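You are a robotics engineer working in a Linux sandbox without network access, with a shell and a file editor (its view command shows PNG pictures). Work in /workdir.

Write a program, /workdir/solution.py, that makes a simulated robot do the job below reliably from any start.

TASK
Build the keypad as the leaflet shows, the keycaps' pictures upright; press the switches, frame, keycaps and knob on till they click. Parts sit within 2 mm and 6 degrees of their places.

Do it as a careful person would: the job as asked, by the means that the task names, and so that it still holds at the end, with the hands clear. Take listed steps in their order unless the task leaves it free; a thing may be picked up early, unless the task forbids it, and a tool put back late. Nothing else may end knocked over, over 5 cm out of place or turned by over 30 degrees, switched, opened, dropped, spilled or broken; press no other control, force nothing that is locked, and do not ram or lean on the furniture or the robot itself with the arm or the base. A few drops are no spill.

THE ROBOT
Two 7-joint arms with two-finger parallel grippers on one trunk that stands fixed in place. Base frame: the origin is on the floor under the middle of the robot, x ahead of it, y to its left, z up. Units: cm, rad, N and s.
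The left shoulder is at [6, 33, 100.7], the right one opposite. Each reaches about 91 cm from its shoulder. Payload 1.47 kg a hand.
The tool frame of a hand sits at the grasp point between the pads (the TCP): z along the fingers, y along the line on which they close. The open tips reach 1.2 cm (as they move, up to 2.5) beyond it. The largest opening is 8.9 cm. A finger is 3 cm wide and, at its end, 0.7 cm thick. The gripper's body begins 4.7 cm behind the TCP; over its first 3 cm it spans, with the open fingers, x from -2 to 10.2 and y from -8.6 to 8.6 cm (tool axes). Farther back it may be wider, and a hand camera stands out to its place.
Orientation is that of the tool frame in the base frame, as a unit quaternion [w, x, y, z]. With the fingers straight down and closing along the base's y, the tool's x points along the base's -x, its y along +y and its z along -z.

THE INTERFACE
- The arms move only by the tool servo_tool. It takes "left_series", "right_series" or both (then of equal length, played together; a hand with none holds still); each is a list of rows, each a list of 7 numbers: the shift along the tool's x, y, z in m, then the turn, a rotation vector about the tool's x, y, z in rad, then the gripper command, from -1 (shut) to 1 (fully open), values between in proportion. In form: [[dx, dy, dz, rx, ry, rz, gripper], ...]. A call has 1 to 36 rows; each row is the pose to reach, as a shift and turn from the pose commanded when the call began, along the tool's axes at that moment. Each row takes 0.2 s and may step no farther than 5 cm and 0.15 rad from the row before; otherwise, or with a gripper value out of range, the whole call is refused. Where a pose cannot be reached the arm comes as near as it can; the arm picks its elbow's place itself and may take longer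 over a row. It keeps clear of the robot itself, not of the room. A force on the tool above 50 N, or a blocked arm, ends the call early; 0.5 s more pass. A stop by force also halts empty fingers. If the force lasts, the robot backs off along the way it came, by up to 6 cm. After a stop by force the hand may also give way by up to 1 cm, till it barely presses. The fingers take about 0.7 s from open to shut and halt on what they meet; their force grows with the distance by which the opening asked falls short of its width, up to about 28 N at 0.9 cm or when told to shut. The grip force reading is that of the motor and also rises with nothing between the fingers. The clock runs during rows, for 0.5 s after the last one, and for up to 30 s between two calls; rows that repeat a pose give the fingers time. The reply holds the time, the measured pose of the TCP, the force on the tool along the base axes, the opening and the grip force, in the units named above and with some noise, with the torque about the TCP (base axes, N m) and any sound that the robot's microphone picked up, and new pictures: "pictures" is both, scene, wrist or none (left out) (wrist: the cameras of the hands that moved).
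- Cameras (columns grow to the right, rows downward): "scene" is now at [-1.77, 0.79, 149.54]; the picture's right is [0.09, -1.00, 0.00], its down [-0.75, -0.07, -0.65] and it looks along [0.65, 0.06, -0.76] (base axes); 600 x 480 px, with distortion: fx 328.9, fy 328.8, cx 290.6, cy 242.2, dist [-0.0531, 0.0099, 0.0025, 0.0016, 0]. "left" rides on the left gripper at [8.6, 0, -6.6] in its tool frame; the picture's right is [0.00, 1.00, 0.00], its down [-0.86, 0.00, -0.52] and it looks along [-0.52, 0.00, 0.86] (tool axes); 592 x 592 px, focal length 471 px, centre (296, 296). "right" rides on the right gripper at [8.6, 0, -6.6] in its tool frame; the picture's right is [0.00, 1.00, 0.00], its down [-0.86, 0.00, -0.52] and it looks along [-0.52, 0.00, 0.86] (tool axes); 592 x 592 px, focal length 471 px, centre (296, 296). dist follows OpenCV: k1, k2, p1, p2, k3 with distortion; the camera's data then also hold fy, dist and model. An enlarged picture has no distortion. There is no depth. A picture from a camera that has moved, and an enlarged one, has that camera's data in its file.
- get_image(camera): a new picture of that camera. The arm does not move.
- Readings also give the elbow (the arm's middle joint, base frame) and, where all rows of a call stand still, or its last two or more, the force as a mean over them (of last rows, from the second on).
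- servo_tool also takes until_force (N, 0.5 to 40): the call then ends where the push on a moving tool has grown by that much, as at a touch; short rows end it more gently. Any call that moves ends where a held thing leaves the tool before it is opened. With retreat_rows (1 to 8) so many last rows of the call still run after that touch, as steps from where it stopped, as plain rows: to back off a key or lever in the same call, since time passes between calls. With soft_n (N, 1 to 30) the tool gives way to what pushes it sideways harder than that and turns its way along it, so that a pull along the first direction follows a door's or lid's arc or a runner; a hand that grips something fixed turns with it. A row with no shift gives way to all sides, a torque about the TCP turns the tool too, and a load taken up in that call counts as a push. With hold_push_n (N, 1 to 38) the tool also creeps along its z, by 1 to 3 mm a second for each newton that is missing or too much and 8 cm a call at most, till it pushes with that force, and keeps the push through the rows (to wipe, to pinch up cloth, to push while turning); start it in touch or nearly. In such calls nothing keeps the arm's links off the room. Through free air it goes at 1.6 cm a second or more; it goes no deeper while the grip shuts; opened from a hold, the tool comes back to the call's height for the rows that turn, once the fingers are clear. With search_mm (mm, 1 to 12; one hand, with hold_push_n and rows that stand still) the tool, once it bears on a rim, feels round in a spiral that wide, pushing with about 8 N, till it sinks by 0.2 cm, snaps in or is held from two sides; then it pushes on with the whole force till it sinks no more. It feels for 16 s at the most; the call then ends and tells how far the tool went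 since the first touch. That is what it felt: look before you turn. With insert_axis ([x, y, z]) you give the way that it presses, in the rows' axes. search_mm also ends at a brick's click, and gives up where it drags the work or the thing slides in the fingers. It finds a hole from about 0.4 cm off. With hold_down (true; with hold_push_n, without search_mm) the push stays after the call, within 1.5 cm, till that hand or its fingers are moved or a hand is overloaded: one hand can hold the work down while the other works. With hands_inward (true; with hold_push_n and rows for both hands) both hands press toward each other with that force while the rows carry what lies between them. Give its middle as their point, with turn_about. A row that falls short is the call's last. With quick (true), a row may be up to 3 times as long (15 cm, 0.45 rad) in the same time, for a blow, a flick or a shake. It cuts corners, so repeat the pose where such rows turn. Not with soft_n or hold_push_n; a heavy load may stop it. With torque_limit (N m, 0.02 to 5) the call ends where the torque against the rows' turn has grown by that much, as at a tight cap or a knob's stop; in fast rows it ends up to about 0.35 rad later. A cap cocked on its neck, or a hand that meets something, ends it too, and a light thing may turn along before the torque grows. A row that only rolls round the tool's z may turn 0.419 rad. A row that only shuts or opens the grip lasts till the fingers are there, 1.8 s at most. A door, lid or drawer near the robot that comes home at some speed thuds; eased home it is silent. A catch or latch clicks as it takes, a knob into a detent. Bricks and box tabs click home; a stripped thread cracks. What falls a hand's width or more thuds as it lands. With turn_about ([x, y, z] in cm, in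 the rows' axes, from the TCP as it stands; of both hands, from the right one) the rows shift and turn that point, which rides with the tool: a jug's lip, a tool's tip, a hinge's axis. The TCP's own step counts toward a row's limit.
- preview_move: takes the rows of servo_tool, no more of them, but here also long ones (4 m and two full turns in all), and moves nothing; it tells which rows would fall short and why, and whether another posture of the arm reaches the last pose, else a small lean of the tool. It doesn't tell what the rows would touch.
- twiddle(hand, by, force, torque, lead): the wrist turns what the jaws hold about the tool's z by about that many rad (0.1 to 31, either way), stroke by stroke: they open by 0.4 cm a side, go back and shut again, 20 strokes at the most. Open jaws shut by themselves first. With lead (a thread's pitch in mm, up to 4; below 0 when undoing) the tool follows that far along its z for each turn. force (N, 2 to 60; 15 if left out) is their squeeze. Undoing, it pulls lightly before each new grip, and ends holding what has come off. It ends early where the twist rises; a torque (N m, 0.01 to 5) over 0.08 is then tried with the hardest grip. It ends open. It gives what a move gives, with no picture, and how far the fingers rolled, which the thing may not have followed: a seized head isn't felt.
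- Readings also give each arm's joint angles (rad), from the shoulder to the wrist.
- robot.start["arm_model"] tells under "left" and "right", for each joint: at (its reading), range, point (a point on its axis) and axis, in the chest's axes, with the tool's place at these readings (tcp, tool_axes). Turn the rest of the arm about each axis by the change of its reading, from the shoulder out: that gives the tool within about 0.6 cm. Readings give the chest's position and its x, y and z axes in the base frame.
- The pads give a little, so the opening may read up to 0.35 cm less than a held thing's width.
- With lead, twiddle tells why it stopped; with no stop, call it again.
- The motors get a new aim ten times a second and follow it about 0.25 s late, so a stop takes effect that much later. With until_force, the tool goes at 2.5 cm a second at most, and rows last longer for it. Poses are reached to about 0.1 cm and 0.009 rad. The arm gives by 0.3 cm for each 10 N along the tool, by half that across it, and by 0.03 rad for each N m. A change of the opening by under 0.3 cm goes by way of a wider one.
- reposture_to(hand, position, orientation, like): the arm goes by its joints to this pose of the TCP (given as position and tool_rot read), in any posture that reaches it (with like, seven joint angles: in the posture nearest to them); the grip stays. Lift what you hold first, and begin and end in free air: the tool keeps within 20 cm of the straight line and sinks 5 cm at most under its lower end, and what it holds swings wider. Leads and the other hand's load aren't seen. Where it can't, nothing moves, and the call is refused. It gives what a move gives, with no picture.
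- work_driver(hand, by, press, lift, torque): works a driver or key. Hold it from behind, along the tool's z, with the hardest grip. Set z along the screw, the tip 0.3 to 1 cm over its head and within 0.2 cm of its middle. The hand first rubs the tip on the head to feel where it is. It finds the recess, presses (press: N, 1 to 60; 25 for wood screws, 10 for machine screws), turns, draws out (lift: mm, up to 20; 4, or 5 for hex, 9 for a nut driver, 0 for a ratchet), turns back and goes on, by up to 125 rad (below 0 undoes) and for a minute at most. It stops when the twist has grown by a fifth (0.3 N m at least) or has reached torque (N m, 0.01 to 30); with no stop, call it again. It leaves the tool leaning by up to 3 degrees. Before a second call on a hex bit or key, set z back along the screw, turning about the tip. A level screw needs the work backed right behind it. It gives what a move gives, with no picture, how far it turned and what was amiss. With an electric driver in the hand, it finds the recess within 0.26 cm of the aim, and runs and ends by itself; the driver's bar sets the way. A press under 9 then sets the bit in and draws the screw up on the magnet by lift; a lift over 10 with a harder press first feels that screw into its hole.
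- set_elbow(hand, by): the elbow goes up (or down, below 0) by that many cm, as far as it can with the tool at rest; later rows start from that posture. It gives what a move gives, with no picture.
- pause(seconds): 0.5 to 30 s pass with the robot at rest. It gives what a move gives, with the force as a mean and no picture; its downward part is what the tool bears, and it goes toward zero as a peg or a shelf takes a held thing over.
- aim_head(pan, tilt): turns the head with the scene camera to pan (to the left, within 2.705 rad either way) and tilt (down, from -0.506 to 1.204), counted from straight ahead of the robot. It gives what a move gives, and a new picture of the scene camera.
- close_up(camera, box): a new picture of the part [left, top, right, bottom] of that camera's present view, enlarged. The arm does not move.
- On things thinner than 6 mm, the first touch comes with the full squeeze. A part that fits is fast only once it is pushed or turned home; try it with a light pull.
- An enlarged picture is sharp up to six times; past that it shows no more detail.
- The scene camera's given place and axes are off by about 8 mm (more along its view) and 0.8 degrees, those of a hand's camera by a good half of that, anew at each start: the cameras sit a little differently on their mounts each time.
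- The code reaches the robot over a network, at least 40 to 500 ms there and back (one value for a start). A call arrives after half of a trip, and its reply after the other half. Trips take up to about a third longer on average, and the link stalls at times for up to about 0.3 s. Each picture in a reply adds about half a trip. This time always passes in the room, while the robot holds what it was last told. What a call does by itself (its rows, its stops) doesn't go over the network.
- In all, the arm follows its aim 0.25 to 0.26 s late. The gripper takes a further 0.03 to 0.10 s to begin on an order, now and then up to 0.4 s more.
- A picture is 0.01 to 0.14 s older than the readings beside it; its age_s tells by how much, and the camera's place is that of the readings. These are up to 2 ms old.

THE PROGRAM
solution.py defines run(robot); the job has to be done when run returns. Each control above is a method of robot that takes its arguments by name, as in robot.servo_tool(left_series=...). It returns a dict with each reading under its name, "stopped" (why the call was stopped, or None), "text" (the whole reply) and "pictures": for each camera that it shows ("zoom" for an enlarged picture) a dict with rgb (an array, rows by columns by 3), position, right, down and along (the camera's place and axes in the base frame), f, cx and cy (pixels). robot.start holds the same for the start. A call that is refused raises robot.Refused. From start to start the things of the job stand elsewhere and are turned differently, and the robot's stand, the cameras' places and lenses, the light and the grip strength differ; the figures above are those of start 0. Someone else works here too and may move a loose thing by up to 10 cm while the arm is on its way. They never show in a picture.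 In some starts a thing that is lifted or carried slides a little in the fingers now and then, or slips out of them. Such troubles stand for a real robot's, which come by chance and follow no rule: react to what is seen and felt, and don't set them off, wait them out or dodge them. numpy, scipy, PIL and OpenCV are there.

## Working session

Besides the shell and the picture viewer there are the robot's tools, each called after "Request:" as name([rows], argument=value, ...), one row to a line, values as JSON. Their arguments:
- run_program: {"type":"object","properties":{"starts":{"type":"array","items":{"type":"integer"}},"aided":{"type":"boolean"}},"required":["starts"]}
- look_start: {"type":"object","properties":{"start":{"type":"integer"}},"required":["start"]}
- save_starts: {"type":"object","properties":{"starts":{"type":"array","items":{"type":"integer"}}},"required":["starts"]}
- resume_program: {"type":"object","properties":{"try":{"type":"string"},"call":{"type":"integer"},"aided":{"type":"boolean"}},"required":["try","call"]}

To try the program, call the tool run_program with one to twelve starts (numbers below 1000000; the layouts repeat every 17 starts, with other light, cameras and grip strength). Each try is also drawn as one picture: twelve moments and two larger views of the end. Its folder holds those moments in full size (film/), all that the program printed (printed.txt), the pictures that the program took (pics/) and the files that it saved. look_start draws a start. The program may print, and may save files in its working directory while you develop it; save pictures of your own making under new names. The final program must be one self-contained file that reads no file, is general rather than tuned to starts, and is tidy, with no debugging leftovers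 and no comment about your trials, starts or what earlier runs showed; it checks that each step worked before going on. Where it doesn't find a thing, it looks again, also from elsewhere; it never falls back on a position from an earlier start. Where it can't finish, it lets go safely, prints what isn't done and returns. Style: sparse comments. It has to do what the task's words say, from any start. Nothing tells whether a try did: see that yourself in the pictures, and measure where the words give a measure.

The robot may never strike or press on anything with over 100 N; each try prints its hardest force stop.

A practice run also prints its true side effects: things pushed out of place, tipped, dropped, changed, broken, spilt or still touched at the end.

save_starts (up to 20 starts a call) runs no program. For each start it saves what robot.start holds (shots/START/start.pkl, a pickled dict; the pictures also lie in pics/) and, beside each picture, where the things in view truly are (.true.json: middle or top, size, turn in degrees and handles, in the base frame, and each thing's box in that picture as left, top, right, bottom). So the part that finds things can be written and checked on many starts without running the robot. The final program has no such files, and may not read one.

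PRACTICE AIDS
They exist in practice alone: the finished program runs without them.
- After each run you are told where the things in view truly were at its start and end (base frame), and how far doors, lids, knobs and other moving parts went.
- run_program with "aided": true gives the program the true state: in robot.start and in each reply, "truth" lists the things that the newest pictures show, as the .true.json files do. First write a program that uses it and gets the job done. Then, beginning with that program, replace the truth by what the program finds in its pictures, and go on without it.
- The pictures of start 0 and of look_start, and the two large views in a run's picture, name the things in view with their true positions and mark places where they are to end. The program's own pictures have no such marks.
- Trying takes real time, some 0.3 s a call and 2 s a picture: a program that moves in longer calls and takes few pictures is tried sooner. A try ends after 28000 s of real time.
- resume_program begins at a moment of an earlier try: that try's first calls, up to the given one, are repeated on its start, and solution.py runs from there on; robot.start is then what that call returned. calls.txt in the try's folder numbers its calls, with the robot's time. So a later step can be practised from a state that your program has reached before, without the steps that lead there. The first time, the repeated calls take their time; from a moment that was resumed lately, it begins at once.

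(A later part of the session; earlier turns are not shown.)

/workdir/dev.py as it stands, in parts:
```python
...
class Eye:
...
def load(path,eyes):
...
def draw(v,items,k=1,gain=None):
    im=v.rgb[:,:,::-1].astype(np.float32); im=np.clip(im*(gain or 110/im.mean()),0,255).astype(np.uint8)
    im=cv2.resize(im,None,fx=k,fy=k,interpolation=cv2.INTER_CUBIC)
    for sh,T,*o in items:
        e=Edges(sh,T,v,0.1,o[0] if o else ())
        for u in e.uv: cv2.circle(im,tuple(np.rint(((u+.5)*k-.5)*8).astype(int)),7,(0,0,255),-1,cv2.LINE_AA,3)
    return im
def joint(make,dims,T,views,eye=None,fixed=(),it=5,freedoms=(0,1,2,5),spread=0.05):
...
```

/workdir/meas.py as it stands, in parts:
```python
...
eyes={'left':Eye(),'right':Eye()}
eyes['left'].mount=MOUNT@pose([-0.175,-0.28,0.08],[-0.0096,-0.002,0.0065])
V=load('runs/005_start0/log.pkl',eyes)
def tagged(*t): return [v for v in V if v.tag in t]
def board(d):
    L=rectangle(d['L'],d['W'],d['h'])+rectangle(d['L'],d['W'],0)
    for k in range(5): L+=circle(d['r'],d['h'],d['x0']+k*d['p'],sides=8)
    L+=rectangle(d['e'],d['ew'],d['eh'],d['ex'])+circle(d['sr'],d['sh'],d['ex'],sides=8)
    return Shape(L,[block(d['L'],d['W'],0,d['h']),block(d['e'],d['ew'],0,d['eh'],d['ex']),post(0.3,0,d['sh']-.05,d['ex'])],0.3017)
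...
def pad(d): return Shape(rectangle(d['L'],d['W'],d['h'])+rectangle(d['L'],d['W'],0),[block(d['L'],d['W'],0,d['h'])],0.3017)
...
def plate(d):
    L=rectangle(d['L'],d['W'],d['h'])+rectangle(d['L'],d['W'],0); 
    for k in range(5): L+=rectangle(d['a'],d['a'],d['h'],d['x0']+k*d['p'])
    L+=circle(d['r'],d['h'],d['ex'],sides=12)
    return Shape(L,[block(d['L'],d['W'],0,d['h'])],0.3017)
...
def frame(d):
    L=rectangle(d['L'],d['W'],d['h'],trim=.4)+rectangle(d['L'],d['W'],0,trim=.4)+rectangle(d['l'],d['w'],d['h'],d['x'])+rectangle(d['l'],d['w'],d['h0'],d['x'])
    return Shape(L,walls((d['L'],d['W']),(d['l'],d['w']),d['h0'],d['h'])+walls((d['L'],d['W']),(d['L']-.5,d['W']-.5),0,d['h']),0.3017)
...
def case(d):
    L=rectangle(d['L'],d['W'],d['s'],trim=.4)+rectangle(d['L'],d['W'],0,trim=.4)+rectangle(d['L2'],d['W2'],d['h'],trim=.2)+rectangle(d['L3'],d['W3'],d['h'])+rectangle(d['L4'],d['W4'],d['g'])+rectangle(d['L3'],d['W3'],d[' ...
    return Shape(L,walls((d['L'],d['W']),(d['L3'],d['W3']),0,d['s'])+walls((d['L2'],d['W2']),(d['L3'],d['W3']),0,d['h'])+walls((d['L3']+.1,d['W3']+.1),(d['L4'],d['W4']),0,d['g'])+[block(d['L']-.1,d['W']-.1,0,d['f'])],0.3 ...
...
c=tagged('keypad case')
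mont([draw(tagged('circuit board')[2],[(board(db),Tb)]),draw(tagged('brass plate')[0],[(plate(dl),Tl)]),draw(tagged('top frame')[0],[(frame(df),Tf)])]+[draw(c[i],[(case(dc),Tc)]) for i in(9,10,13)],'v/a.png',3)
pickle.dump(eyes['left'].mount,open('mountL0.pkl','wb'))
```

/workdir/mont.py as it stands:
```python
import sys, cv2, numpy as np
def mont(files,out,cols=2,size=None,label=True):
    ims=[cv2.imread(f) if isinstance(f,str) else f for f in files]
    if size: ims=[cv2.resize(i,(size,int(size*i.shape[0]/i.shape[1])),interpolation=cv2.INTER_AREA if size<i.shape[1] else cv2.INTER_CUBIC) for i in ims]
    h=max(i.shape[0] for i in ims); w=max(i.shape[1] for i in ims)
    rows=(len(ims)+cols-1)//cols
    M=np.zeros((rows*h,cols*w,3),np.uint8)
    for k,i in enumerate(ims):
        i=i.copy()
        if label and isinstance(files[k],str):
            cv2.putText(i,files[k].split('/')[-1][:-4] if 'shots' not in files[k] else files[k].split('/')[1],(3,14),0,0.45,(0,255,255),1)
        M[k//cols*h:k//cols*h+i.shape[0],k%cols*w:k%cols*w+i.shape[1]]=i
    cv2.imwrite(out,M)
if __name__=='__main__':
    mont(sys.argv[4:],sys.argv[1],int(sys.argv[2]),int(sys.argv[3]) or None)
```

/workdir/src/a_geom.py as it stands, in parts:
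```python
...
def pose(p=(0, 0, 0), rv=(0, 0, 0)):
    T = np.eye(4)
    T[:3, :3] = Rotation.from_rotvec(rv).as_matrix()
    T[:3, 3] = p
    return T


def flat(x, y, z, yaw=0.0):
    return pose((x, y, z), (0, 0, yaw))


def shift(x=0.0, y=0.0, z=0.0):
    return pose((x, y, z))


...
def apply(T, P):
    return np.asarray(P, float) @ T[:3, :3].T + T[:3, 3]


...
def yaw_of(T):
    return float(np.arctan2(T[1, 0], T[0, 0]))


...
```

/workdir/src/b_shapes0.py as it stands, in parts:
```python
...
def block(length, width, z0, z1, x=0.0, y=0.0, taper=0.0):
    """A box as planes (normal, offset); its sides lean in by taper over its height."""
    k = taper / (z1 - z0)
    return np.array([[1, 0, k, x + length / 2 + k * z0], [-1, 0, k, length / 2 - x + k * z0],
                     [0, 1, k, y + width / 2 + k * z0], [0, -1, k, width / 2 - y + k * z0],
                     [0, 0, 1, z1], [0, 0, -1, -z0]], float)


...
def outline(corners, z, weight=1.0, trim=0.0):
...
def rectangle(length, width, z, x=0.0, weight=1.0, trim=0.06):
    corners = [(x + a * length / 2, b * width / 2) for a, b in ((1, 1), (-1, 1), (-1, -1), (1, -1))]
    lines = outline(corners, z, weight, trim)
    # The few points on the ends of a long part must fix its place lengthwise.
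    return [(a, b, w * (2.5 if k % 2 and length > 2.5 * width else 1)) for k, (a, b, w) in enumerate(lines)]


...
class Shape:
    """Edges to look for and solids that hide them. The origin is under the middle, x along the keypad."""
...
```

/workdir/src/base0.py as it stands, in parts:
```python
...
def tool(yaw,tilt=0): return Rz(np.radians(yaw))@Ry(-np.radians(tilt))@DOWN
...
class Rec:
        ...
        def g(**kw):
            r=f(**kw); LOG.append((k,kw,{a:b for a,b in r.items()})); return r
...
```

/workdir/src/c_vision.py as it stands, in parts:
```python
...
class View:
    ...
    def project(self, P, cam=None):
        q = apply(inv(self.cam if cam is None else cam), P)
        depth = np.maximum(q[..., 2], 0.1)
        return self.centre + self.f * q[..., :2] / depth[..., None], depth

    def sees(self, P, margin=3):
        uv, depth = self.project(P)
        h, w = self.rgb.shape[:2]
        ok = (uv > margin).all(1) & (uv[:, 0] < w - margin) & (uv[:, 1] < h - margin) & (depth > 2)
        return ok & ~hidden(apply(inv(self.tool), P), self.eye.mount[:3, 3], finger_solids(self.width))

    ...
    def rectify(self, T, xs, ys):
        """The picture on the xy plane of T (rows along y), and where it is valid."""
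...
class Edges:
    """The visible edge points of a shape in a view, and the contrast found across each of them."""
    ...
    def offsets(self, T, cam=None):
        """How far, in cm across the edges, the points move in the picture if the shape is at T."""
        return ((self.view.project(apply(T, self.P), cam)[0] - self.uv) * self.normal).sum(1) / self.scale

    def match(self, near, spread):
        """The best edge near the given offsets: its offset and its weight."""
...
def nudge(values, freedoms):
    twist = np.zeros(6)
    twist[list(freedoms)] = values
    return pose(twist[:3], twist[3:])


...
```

```bash
cd /workdir; export OMP_NUM_THREADS=1; cat > m3.py <<'E'
exec(open('meas.py').read().split('Tb=joint')[0])
np.set_printoptions(precision=4)
eyes['left'].mount=MOUNT@pose([-0.19,-0.25,0.35],[-0.009,-0.001,0.004])
V4=load('runs/004_start0/log.pkl',eyes)[:15]; V5=[v for v in V if v.tag in('circuit board','damping pad','brass plate')]
T0=flat(61.61,27.95,73.8,np.radians(-83)); D=np.array([[-5.1+1.905*k,0,0.14] for k in range(5)])
obs=[]
for i,v in enumerate(V4+V5):
    im=v.rgb.astype(np.float32); g=im[...,0]-im[...,2]
    uv,dep=v.project(apply(T0,D)); ok=v.sees(apply(T0,D),25); o=[]
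    for j in range(5):
        if not ok[j]: continue
        r=0.5*v.f/dep[j]; Y,X=np.mgrid[:592,:592]; m=np.hypot(X-uv[j,0],Y-uv[j,1])<r
        lo,hi=np.percentile(g[m],[40,95])
        if hi-lo<40: continue
        w=np.clip((g-lo)/(hi-lo)*2-0.5,0,1)*m; o.append((j,[(w*X).sum()/w.sum(),(w*Y).sum()/w.sum()]))
    if len(o)>=3:
        z=v.pic; Rc=np.array([z['right'],z['down'],z['along']]).T; U,_,W=np.linalg.svd(Rc); C=np.eye(4); C[:3,:3]=U@W; C[:3,3]=z['position']
        obs.append((v,C,[a for a,b in o],np.array([b for a,b in o]),i<15))
print(len(obs))
for sub in (True,False,None):
 for mode in ('tool','tool f','tool s','tool base','cam','cam f','cam s','cam base','mix','mix base', 'mix s'):
  def res(x):
    T=T0@nudge(x[6:10],(0,1,2,5)); o=[]; B=pose((0,0,0),x[12:15]*('base' in mode))
    for v,C,j,uv,a in obs:
        if sub is not None and a!=sub: continue
        if mode.startswith('tool'): C=v.tool@MOUNT
        if mode.startswith('mix'): C=C.copy(); C[:3,3]=v.tool[:3,3]+C[:3,:3]@MOUNT[:3,:3].T@MOUNT[:3,3]
        C=C.copy(); C[:3,:3]=B[:3,:3]@C[:3,:3]
        q=apply(inv(C@pose(x[:3],x[3:6]))@T,D[j]*(1+x[11]*mode.endswith(' s')))
        o.append(((v.centre+v.f*(1+x[10]*(' f' in mode))*q[:,:2]/q[:,2:]-uv)*q[:,2:]/v.f).ravel())
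    return np.r_[np.concatenate(o),x[10:]*1e-3]
  s=least_squares(res,np.zeros(15)); print(sub,mode.ljust(9),round(s.fun[:-5].std()*10,3),s.x.round(3)[:3],s.x[3:6],s.x[6:10].round(3),s.x[10:].round(4))
E
python3 m3.py
```

```text
30
True tool      0.163 [-0.174 -0.279  0.362] [-0.0095 -0.0019  0.0071] [ 0.004  0.001 -0.005 -0.005] [0. 0. 0. 0. 0.]
True tool f    0.163 [-0.173 -0.282  0.306] [-0.0096 -0.002   0.0072] [ 0.004  0.001 -0.006 -0.005] [0.0031 0.     0.     0.     0.    ]
True tool s    0.16 [-0.179 -0.291  0.137] [-0.0099 -0.0018  0.0062] [ 0.004  0.001 -0.01  -0.004] [0.     0.0125 0.     0.     0.    ]
True tool base 0.153 [-0.167 -0.268  0.362] [-0.0088 -0.0028  0.0095] [-0.009 -0.027 -0.006 -0.006] [ 0.     -0.      0.0005  0.0015  0.0015]
True cam       0.214 [-0.132 -0.182  0.338] [-0.006  -0.0053 -0.0009] [-0.049  0.077  0.156  0.004] [0. 0. 0. 0. 0.]
True cam f     0.214 [-0.132 -0.181  0.354] [-0.006  -0.0053 -0.001 ] [-0.049  0.077  0.156  0.004] [-0.0009  0.      0.      0.      0.    ]
True cam s     0.214 [-0.131 -0.18   0.373] [-0.006  -0.0053 -0.0008] [-0.049  0.077  0.157  0.004] [ 0.     -0.0019  0.      0.      0.    ]
True cam base  0.193 [-0.126 -0.214  0.351] [-0.0076 -0.0046  0.0012] [-0.015  0.09   0.144 -0.001] [ 0.      0.     -0.0017 -0.0008 -0.0028]
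True mix       0.143 [-0.135 -0.206  0.335] [-0.0052 -0.0039  0.0081] [ 0.    -0.016  0.007 -0.004] [0. 0. 0. 0. 0.]
True mix base  0.139 [-0.135 -0.196  0.331] [-0.0047 -0.0034  0.0088] [-0.01  -0.013  0.013 -0.006] [-0.      0.      0.0006 -0.     -0.0013]
True mix s     0.137 [-0.141 -0.22   0.059] [-0.0057 -0.0037  0.0069] [-0.    -0.016  0.001 -0.003] [0.     0.0153 0.     0.     0.    ]
False tool      0.158 [-0.096 -0.223  0.346] [-0.0072 -0.0055  0.002 ] [ 0.006  0.     0.042 -0.002] [0. 0. 0. 0. 0.]
False tool f    0.152 [-0.104 -0.173  0.661] [-0.0052 -0.0052  0.002 ] [ 0.006 -0.001  0.057 -0.002] [-0.0153  0.      0.      0.      0.    ]
False tool s    0.158 [-0.095 -0.228  0.352] [-0.0075 -0.0055  0.002 ] [ 0.006  0.     0.043 -0.002] [ 0.    -0.001  0.     0.     0.   ]
False tool base 0.15 [-0.101 -0.221  0.35 ] [-0.0071 -0.0055  0.0027] [ 0.023 -0.029  0.039 -0.002] [ 0.      0.     -0.0009  0.0012  0.0006]
False cam       0.148 [-0.181 -0.199  0.363] [-0.0061 -0.0026  0.0028] [-0.062  0.077  0.118  0.001] [0. 0. 0. 0. 0.]
False cam f     0.148 [-0.18  -0.203  0.337] [-0.0063 -0.0026  0.0028] [-0.062  0.077  0.117  0.001] [0.0013 0.     0.     0.     0.    ]
False cam s     0.148 [-0.181 -0.194  0.357] [-0.0059 -0.0026  0.0028] [-0.061  0.077  0.118  0.001] [-0.      0.0009  0.      0.      0.    ]
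False cam base  0.116 [-0.188 -0.219  0.364] [-0.007  -0.0009 -0.0002] [-0.049  0.107  0.12   0.001] [-0.     -0.     -0.0004 -0.0014 -0.0033]
False mix       0.113 [-0.122 -0.239  0.382] [-0.0065 -0.0045  0.0034] [ 0.003 -0.02  -0.011 -0.   ] [0. 0. 0. 0. 0.]
False mix base  0.101 [-0.141 -0.238  0.384] [-0.0064 -0.0028  0.0016] [-0.006 -0.027 -0.01  -0.   ] [-0.     -0.      0.0004  0.0003 -0.0021]
False mix s     0.112 [-0.122 -0.244  0.387] [-0.0067 -0.0045  0.0034] [ 0.003 -0.02  -0.01  -0.   ] [ 0.     -0.0009  0.      0.      0.    ]
None tool      0.174 [-0.161 -0.241  0.358] [-0.0078 -0.0026  0.0027] [ 0.007  0.001  0.021 -0.001] [0. 0. 0. 0. 0.]
None tool f    0.174 [-0.161 -0.242  0.341] [-0.0079 -0.0026  0.0027] [ 0.007  0.001  0.021 -0.001] [0.0009 0.     0.     0.     0.    ]
None tool s    0.173 [-0.161 -0.241  0.37 ] [-0.0079 -0.0027  0.0027] [ 0.006  0.001  0.022 -0.001] [-0.     -0.0013  0.      0.      0.    ]
None tool base 0.166 [-0.156 -0.234  0.359] [-0.0075 -0.0032  0.0036] [-0.006 -0.024  0.02  -0.001] [-0.      0.      0.0005  0.0012  0.001 ]
None cam       0.195 [-0.15  -0.193  0.348] [-0.0063 -0.0041  0.0026] [-0.055  0.076  0.139  0.001] [0. 0. 0. 0. 0.]
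None cam f     0.195 [-0.15  -0.194  0.342] [-0.0063 -0.0041  0.0026] [-0.055  0.076  0.139  0.001] [0.0003 0.     0.     0.     0.    ]
None cam s     0.195 [-0.151 -0.193  0.341] [-0.0063 -0.0041  0.0026] [-0.055  0.076  0.139  0.001] [0.     0.0007 0.     0.     0.    ]
None cam base  0.176 [-0.158 -0.205  0.35 ] [-0.0069 -0.0028  0.0004] [-0.029  0.099  0.138  0.001] [ 0.     -0.     -0.0011 -0.0012 -0.0025]
None mix       0.132 [-0.136 -0.212  0.358] [-0.0054 -0.0039  0.0036] [ 0.002 -0.018 -0.    -0.   ] [0. 0. 0. 0. 0.]
None mix base  0.127 [-0.139 -0.209  0.357] [-0.0053 -0.0031  0.0022] [-0.004 -0.015  0.001 -0.   ] [-0.     -0.      0.0003 -0.0001 -0.0014]
None mix s     0.131 [-0.135 -0.212  0.365] [-0.0055 -0.0039  0.0035] [ 0.001 -0.018  0.    -0.   ] [ 0.     -0.0007  0.      0.      0.    ]
```

```bash
cd /workdir; export OMP_NUM_THREADS=1; python3 - <<'E'
s=open('meas.py').read()
a,b=s.split('Tb=joint')
b=b.split('\n',1)[1]
a=a.replace("[-0.175,-0.28,0.08],[-0.0096,-0.002,0.0065]","[-0.161,-0.241,0.358],[-0.0078,-0.0026,0.0027]").replace('p=1.9,','p=1.905,')
s=a+"Tb=joint(board,db,flat(61.6,27.95,73.8,np.radians(-83)),tagged('circuit board'),fixed=('p',),freedoms=(0,1,5))\n"+b
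s=s.replace("mont([draw(tagged('circuit board')[2],[(board(db),Tb)]),","""for sh,T,t in((board(db),Tb,'circuit board'),(pad(dp),Tp,'damping pad'),(plate(dl),Tl,'brass plate'),(frame(df),Tf,'top frame'),(case(dc),Tc,'keypad case')):
  for v in tagged(t):
    T2,a=fit(sh,T,[v],reach=0.3); print((inv(T)@T2)[:2,3].round(3)*10,np.degrees(yaw_of(T2)-yaw_of(T)).round(2),round(a,2),end=' | ')
  print()
mont([draw(tagged('circuit board')[4],[(board(db),Tb)]),""")
open('meas.py','w').write(s)
E
python3 meas.py
```

```text
{'L': 12.865, 'W': 2.6, 'h': 0.124, 'r': 0.205, 'x0': -5.104, 'p': 1.905, 'e': 1.142, 'ew': 1.23, 'eh': 0.639, 'ex': 5.087, 'sr': 0.269, 'sh': 2.161} [61.61  27.943 73.8  ] -83.07565639422383 mad 0.0133
{'L': 12.759, 'W': 2.541, 'h': 0.191} [54.67  27.103 73.83 ] -83.06425110814375 mad 0.0079
{'L': 13.665, 'W': 3.607, 'h': 0.243, 'a': 1.409, 'x0': -5.097, 'p': 1.902, 'r': 0.433, 'ex': 5.033} [69.054 28.86  73.846] -83.07119807545345 mad 0.0096
{'L': 15.256, 'W': 5.388, 'h': 0.9, 'l': 12.771, 'w': 2.485, 'x': -0.007, 'h0': 0.37} [77.781 29.945 73.822] -83.08428212299145 mad 0.0084
{'L': 15.115, 'W': 5.221, 's': 1.434, 'L2': 14.495, 'W2': 4.592, 'h': 1.717, 'L3': 13.809, 'W3': 3.724, 'L4': 12.992, 'W4': 2.697, 'g': 1.446, 'f': 0.511} [62.722  7.622 72.   ] -56.92630619796418 mad 0.0118
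[0.03 0.24] -0.01 0.84 | [-0.26 -0.02] -0.09 0.95 | [ 0.03 -0.08] -0.1 0.78 | [-0.18 -0.02] 0.12 0.97 | [0.07 0.14] 0.04 0.86 | [-0.06  0.2 ] 0.09 0.92 | [ 0.32 -0.14] 0.02 0.92 | [0.1  0.02] -0.0 0.97 | 
[0.13 0.05] -0.09 0.99 | [-0.3  -0.03] 0.04 1.0 | [-0.04  0.11] 0.07 0.98 | [ 0.18 -0.09] -0.04 0.98 | 
[-0.05  0.06] 0.09 0.99 | [-0.04 -0.06] -0.04 0.91 | [0.23 0.07] -0.01 1.0 | [-0.09 -0.11] 0.01 0.88 | 
[0.02 0.09] -0.03 1.0 | [-0.01 -0.02] 0.04 1.0 | [-0.15  0.07] -0.07 0.99 | [ 0.14 -0.13] 0.07 0.99 | 
[-0.14 -0.04] 0.03 0.76 | [-0.01 -0.17] -0.0 0.98 | [-0.18 -0.16] 0.01 0.95 | [ 0.07 -0.13] 0.05 0.82 | [ 0.04 -0.06] -0.08 0.81 | [ 0.1  -0.04] -0.07 0.97 | [-0.01 -0.05] -0.11 0.98 | [-0.31  0.1 ] 0.1 0.86 | [0.   0.18] 0.04 0.81 | [0.07 0.18] 0.0 0.99 | [0.1  0.18] 0.02 0.97 | [ 0.13 -0.03] -0.05 0.86 | [-0.05  0.04] 0.03 0.84 | [-0.04  0.07] 0.02 0.97 | [-0.  0.] 0.04 0.94 | [-0.02 -0.01] 0.08 0.84 | [-0.11  0.05] -0.11 0.79 | 
```

View /workdir/v/a.png

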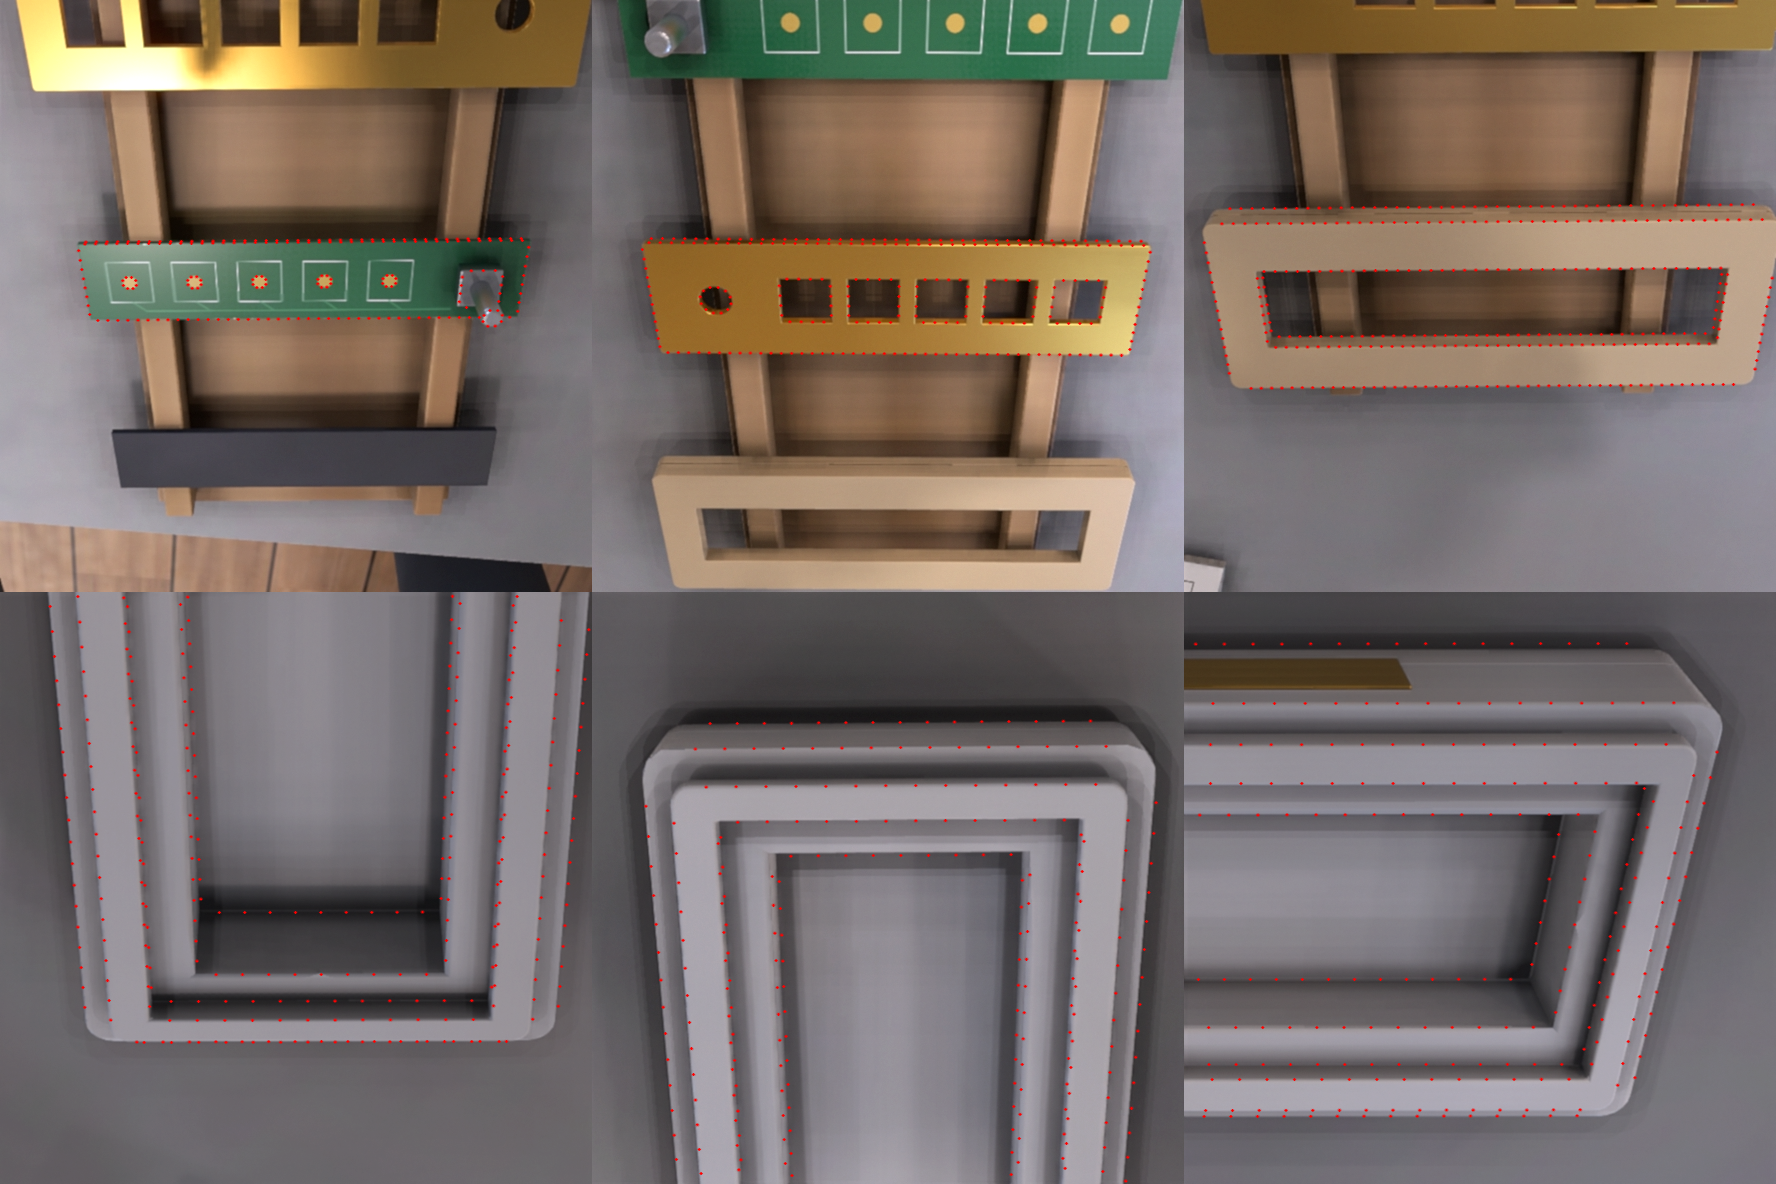

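```bash
cd /workdir; export OMP_NUM_THREADS=1; cat > m4.py <<'E'
from dev import *
eyes={'left':Eye(),'right':Eye()}
V=load('runs/005_start0/log.pkl',eyes)
def tagged(*t): return [v for v in V if v.tag in t]
def cross(a,b,z): return outline([(a,b),(b,b),(b,a),(-b,a),(-b,b),(-a,b),(-a,-b),(-b,-b),(-b,-a),(b,-a),(b,-b),(a,-b)],z,trim=0.01)
def switch(d):
    L=rectangle(d['a'],d['a'],d['h1'],trim=.12)+rectangle(d['a'],d['a'],d['h0'],trim=.12)+rectangle(d['b'],d['b'],0,trim=.12)+rectangle(d['s'],d['s'],d['h2'])+cross(d['c'],d['t'],d['h3'])
    return Shape(L,[block(d['a'],d['a'],d['h0'],d['h1']),block(d['b'],d['b'],0,d['h0']),block(2*d['c'],2*d['t'],0,d['h3']),block(2*d['t'],2*d['c'],0,d['h3'])],0.0917)
ds=dict(a=1.56,h1=1.15,h0=0.55,b=1.38,s=0.62,h2=1.2,c=0.2,t=0.06,h3=1.6); T0=flat(63.9,-5.9,72,np.radians(-73))
S=tagged('switch')
# coarse: brown centroid
obs=[]
for v in S:
    g=v.rgb[...,0].astype(float)-v.rgb[...,2]>25; Y,X=np.nonzero(g); obs.append([X.mean(),Y.mean()])
def r(x): return np.r_[np.concatenate([(v.project(np.array([x[6],x[7],73.3]),v.tool@MOUNT@pose(x[:3],x[3:6]))[0]-o)/v.f*16 for v,o in zip(S,obs)]),x[:3]*0.03,x[3:6]*2]
x=least_squares(r,[0,0,0,0,0,0,63.9,-5.9]).x; print(x); eyes['right'].mount=MOUNT@pose(x[:3],x[3:6]); T0[:2,3]=x[6:]
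Ts=joint(switch,ds,T0,S,eyes['right'],fixed=('a',),freedoms=(0,1,5),it=4)
Ts=joint(switch,ds,Ts,S,freedoms=(0,1,5),it=3,spread=0.03)
def cap(d):
    a,b=d['a']/2,d['b']/2
    L=rectangle(d['a'],d['a'],0,trim=.15)+rectangle(d['b'],d['b'],d['h'],trim=.12)
    for sx in(-1,1):
        for sy in(-1,1): L+=[(np.array([sx*(a-d['k']),sy*(a-d['k']),0.1]),np.array([sx*(b-d['k2']),sy*(b-d['k2']),d['h']-.1]),1)]
    return Shape(L,[block(d['a']-.1,d['a']-.1,0,d['h'],taper=a-b)],0.0917)
dk=dict(a=1.8,b=1.4,h=1.13,k=0.03,k2=0.0); T0=flat(63.5,-14.2,72,np.radians(42)); K=[v for v in tagged('cap1') if Edges(cap(dk),T0,v,.1).count>60]; print(len(K))
Tk=joint(cap,dk,fit(cap(dk),T0,K[:2])[0],K,freedoms=(0,1,5))
mont([draw(S[i],[(switch(ds),Ts)]) for i in(0,3,8)]+[draw(K[i],[(cap(dk),Tk)]) for i in(0,1,-1)],'v/a.png',3,500)
pickle.dump((eyes['right'].mount,dk),open('mountR0.pkl','wb'))
E
python3 m4.py
```

```text
[-0.108  0.227 -0.5    0.001  0.     0.003 63.923 -5.858]
{'a': 1.56, 'h1': 1.04, 'h0': 0.498, 'b': 1.36, 's': 0.646, 'h2': 1.137, 'c': 0.202, 't': 0.061, 'h3': 1.61} [63.93  -5.862 72.   ] -72.45954883273644 mad 0.0075
mount [-0.118  0.291  0.211] [0.009 0.001 0.   ]
{'a': 1.565, 'h1': 1.029, 'h0': 0.503, 'b': 1.352, 's': 0.647, 'h2': 1.134, 'c': 0.201, 't': 0.06, 'h3': 1.61} [63.93  -5.863 72.   ] -72.52854510425857 mad 0.0062
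11
{'a': 1.785, 'b': 1.48, 'h': 1.142, 'k': -0.028, 'k2': -0.053} [ 63.559 -14.212  72.   ] 41.570069865071694 mad 0.0087
```

View /workdir/v/a.png

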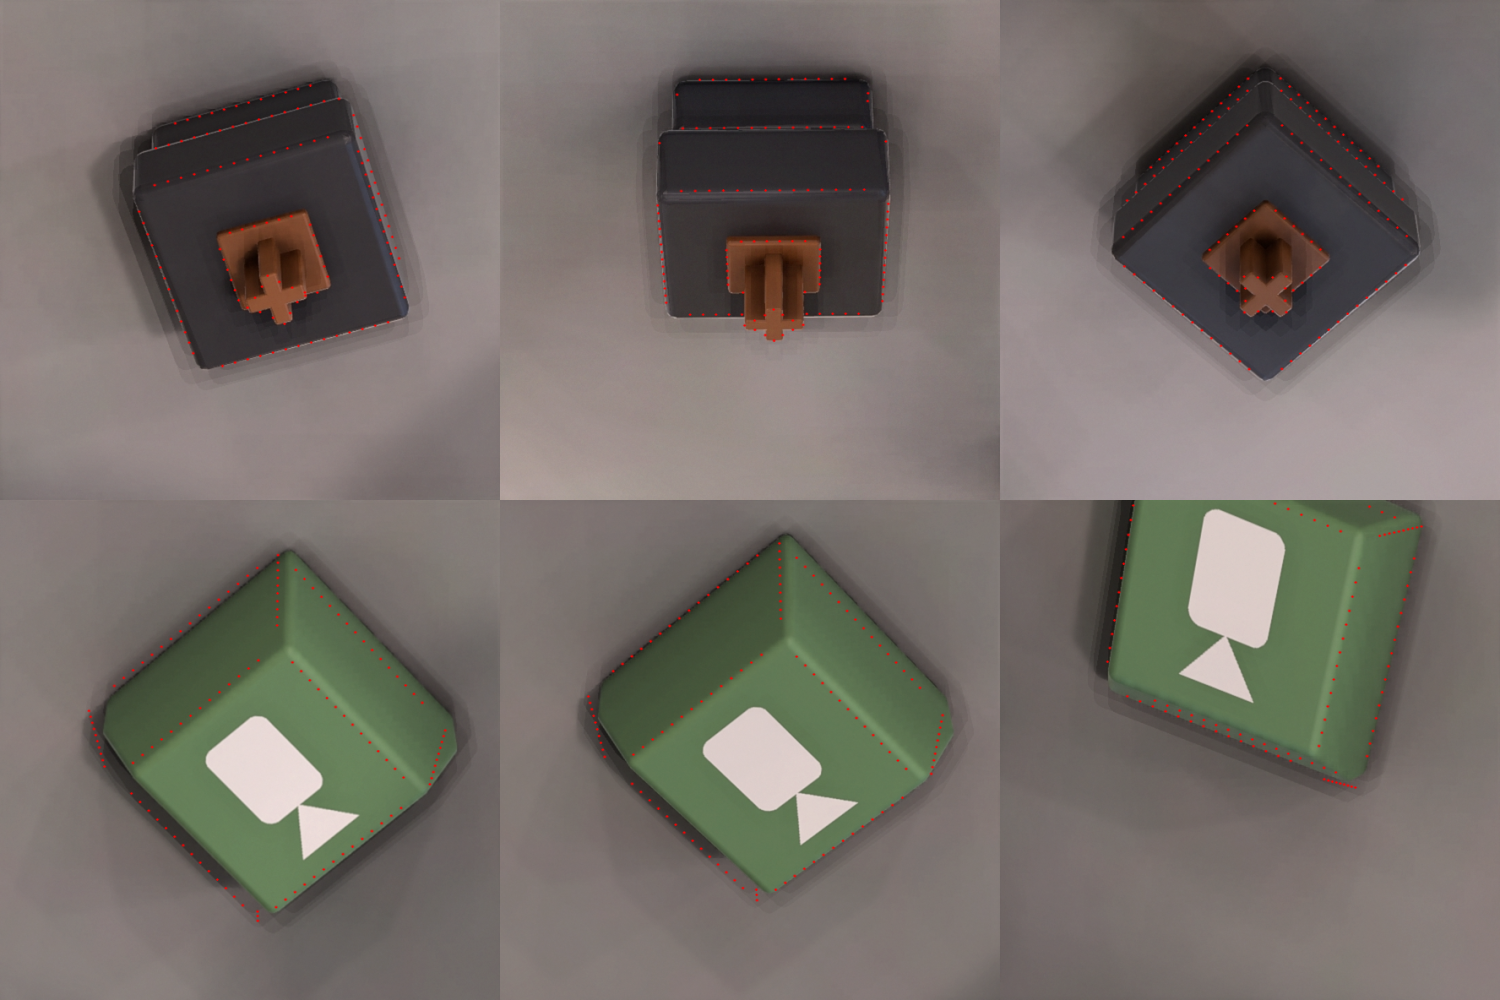

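```bash
cd /workdir; export OMP_NUM_THREADS=1; cat > m5.py <<'E'
from dev import *
eyes={'left':Eye(),'right':Eye()}
V=load('runs/005_start0/log.pkl',eyes); eyes['right'].mount=pickle.load(open('mountR0.pkl','rb'))[0]
def tagged(*t): return [v for v in V if v.tag in t]
def cap(d):
    a,b=d['a']/2,d['b']/2
    L=rectangle(d['a'],d['a'],0,trim=.15)+rectangle(d['b'],d['b'],d['h'],trim=.12)
    for sx in(-1,1):
        for sy in(-1,1): L+=[(np.array([sx*(a-d['k']),sy*(a-d['k']),d['s']]),np.array([sx*(b-d['k2']),sy*(b-d['k2']),d['h']]),1),(np.array([sx*(a-d['k']),sy*(a-d['k']),0.03]),np.array([sx*(a-d['k']),sy*(a-d['k']),d['s']]),1)]
    return Shape(L,[block(d['a']-.06,d['a']-.06,d['s'],d['h'],taper=a-b),block(d['a']-.06,d['a']-.06,0,d['s'])],0.0617)
dk=dict(a=1.8,b=1.4,h=1.14,k=0.02,k2=0.02,s=0.35)
tr=[(76.6,-16,117),(63.5,-14.2,42),(71.7,-15.4,127),(55.8,-15,18),(63.8,-22,102)]
items=[(v,flat(x,y,72,np.radians(a)),i) for i,(x,y,a) in enumerate(tr) for v in tagged('cap%d'%i)[:2]]
for it in range(5):
    sh=cap(dk); items=[(v,fit(sh,T,[v],reach=0.15)[0],i) for v,T,i in items]
    names=[k for k in dk if k!='h']; D=np.array([(cap({**dk,k:dk[k]+1e-6}).points-sh.points)/1e-6 for k in names]); sets=[]
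    for v,T,i in items:
        e=Edges(sh,T,v,0.2); idx=[np.abs(sh.points-p).sum(1).argmin() for p in e.P]; sets.append((e,idx,T,*e.match(np.zeros(e.count),0.04)))
    def res(x):
        P=sh.points+np.tensordot(x[:5],D,1); o=[]
        for j,(e,idx,T,fd,w) in enumerate(sets):
            e.P=P[idx]; o.append((e.offsets(T@nudge(x[5+3*j:8+3*j],PLANAR))-fd)*np.sqrt(w))
        return np.concatenate(o)
    x=least_squares(res,np.zeros(5+3*len(sets)),loss='cauchy',f_scale=0.015).x
    for k,d in zip(names,x): dk[k]+=d
print(dk)
ims=[];rec=[]
for v,T,i in items:
    print(i,T[:2,3],np.degrees(yaw_of(T)))
    g=np.arange(-0.8,0.8,0.005)+0.0025
    r,_=v.rectify(T@shift(z=1.14),g,g); rec.append(r); ims.append(np.clip(r[::-1,:,::-1]*1.3,0,255).astype(np.uint8))
pickle.dump(rec,open('icons.pkl','wb'))
mont([draw(v,[(cap(dk),T)]) for v,T,i in items[1::2]]+ims[::2]+ims[1::2],'v/a.png',5,320)
E
python3 m5.py
```

```text
{'a': np.float64(1.850596979560441), 'b': np.float64(1.4134693440288135), 'h': 1.14, 'k': np.float64(0.023915284490631357), 'k2': np.float64(-0.003381390878128196), 's': np.float64(0.44604763217905724)}
0 [ 76.692 -16.01 ] 117.1066504506429
0 [ 76.674 -16.017] 117.12995055959
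1 [ 63.572 -14.129] 41.9633549041492
1 [ 63.549 -14.156] 42.332472380474115
2 [ 71.725 -15.396] 127.51942016908701
2 [ 71.669 -15.427] 127.71010222440191
3 [ 55.867 -14.992] 18.839075710561154
3 [ 55.864 -14.992] 18.9849674524889
4 [ 63.837 -22.009] 101.45553974999474
4 [ 63.765 -22.019] 102.27794116791418
```

View /workdir/v/a.png

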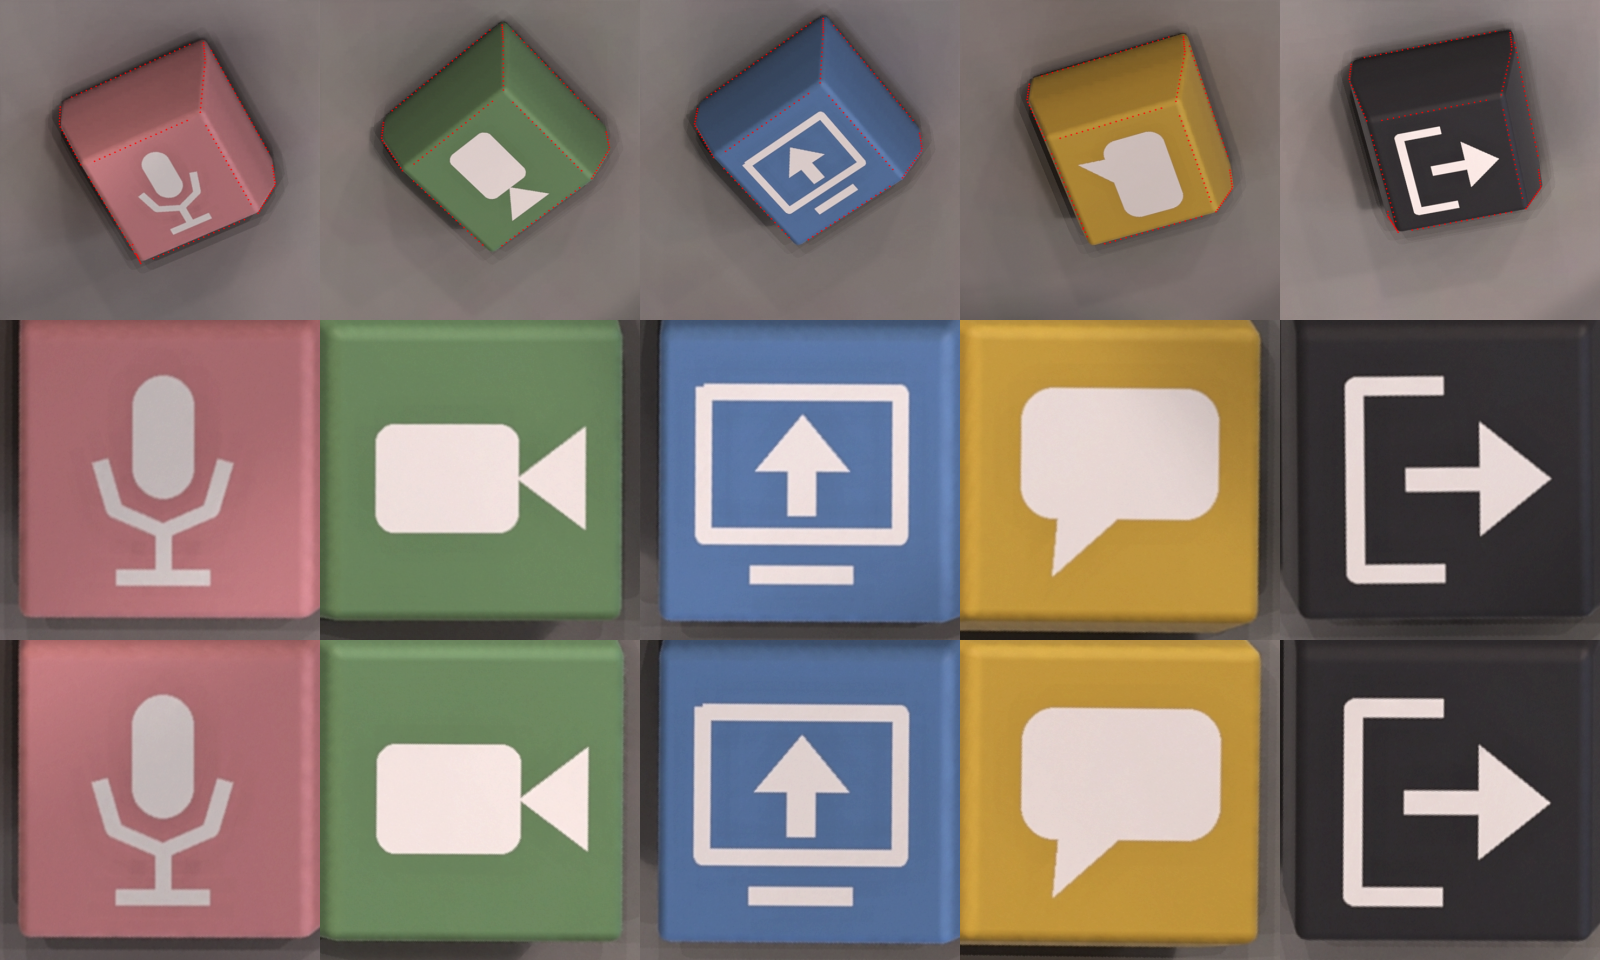

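```bash
cd /workdir; python3 - <<'E'
import pickle,cv2,numpy as np
rec=pickle.load(open('icons.pkl','rb'))
for i in range(5):
    r=(rec[2*i]+rec[2*i+1])/2; g=r.min(2) if i!=2 else r[...,0]; g=g[25:-25,25:-25]
    t=(np.percentile(g,30)+np.percentile(g,95))/2
    big=cv2.resize(g,None,fx=4,fy=4)>t
    for c in cv2.findContours(big.astype(np.uint8),cv2.RETR_LIST,cv2.CHAIN_APPROX_NONE)[0]:
        if cv2.contourArea(c)>2000:
            p=cv2.approxPolyDP(c,10,True)[:,0]; print(i,[tuple(int(x) for x in q) for q in np.rint(((p+.5)/4+25-160)/2)])
E
```

```text
0 [(0, -9), (-8, -6), (-13, 2), (-14, 39), (-8, 49), (3, 52), (10, 50), (16, 41), (17, 4), (11, -6)]
0 [(-22, -53), (-21, -45), (-2, -44), (-2, -28), (-26, -17), (-34, 9), (-26, 10), (-19, -13), (1, -21), (22, -13), (29, 10), (36, 9), (29, -17), (6, -29), (6, -44), (24, -45), (25, -53)]
1 [(-51, -20), (-52, 20), (-46, 27), (13, 27), (20, 20), (21, 2), (52, 25), (54, 25), (53, -25), (21, -1), (19, -20), (16, -25), (12, -27), (-44, -27)]
2 [(-6, -18), (-7, 4), (-22, 5), (1, 32), (24, 4), (8, 4), (8, -18)]
2 [(46, -24), (46, 39), (-44, 39), (-44, -24)]
2 [(53, -31), (50, -33), (-51, -32), (-53, -28), (-52, 46), (-45, 48), (53, 47), (55, 43)]
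2 [(26, -52), (-25, -52), (-25, -44), (26, -43)]
3 [(-33, -48), (-31, -20), (-43, -16), (-50, -5), (-49, 31), (-46, 40), (-35, 46), (34, 45), (44, 42), (48, 37), (50, 31), (50, -6), (46, -14), (34, -20), (-1, -20)]
4 [(20, -29), (19, -7), (-17, -7), (-18, 4), (19, 5), (20, 28), (54, 1), (54, -1)]
4 [(-45, -52), (-48, -49), (-47, 48), (-42, 51), (1, 51), (1, 42), (-38, 41), (-38, -42), (2, -43), (2, -51), (1, -52)]
```

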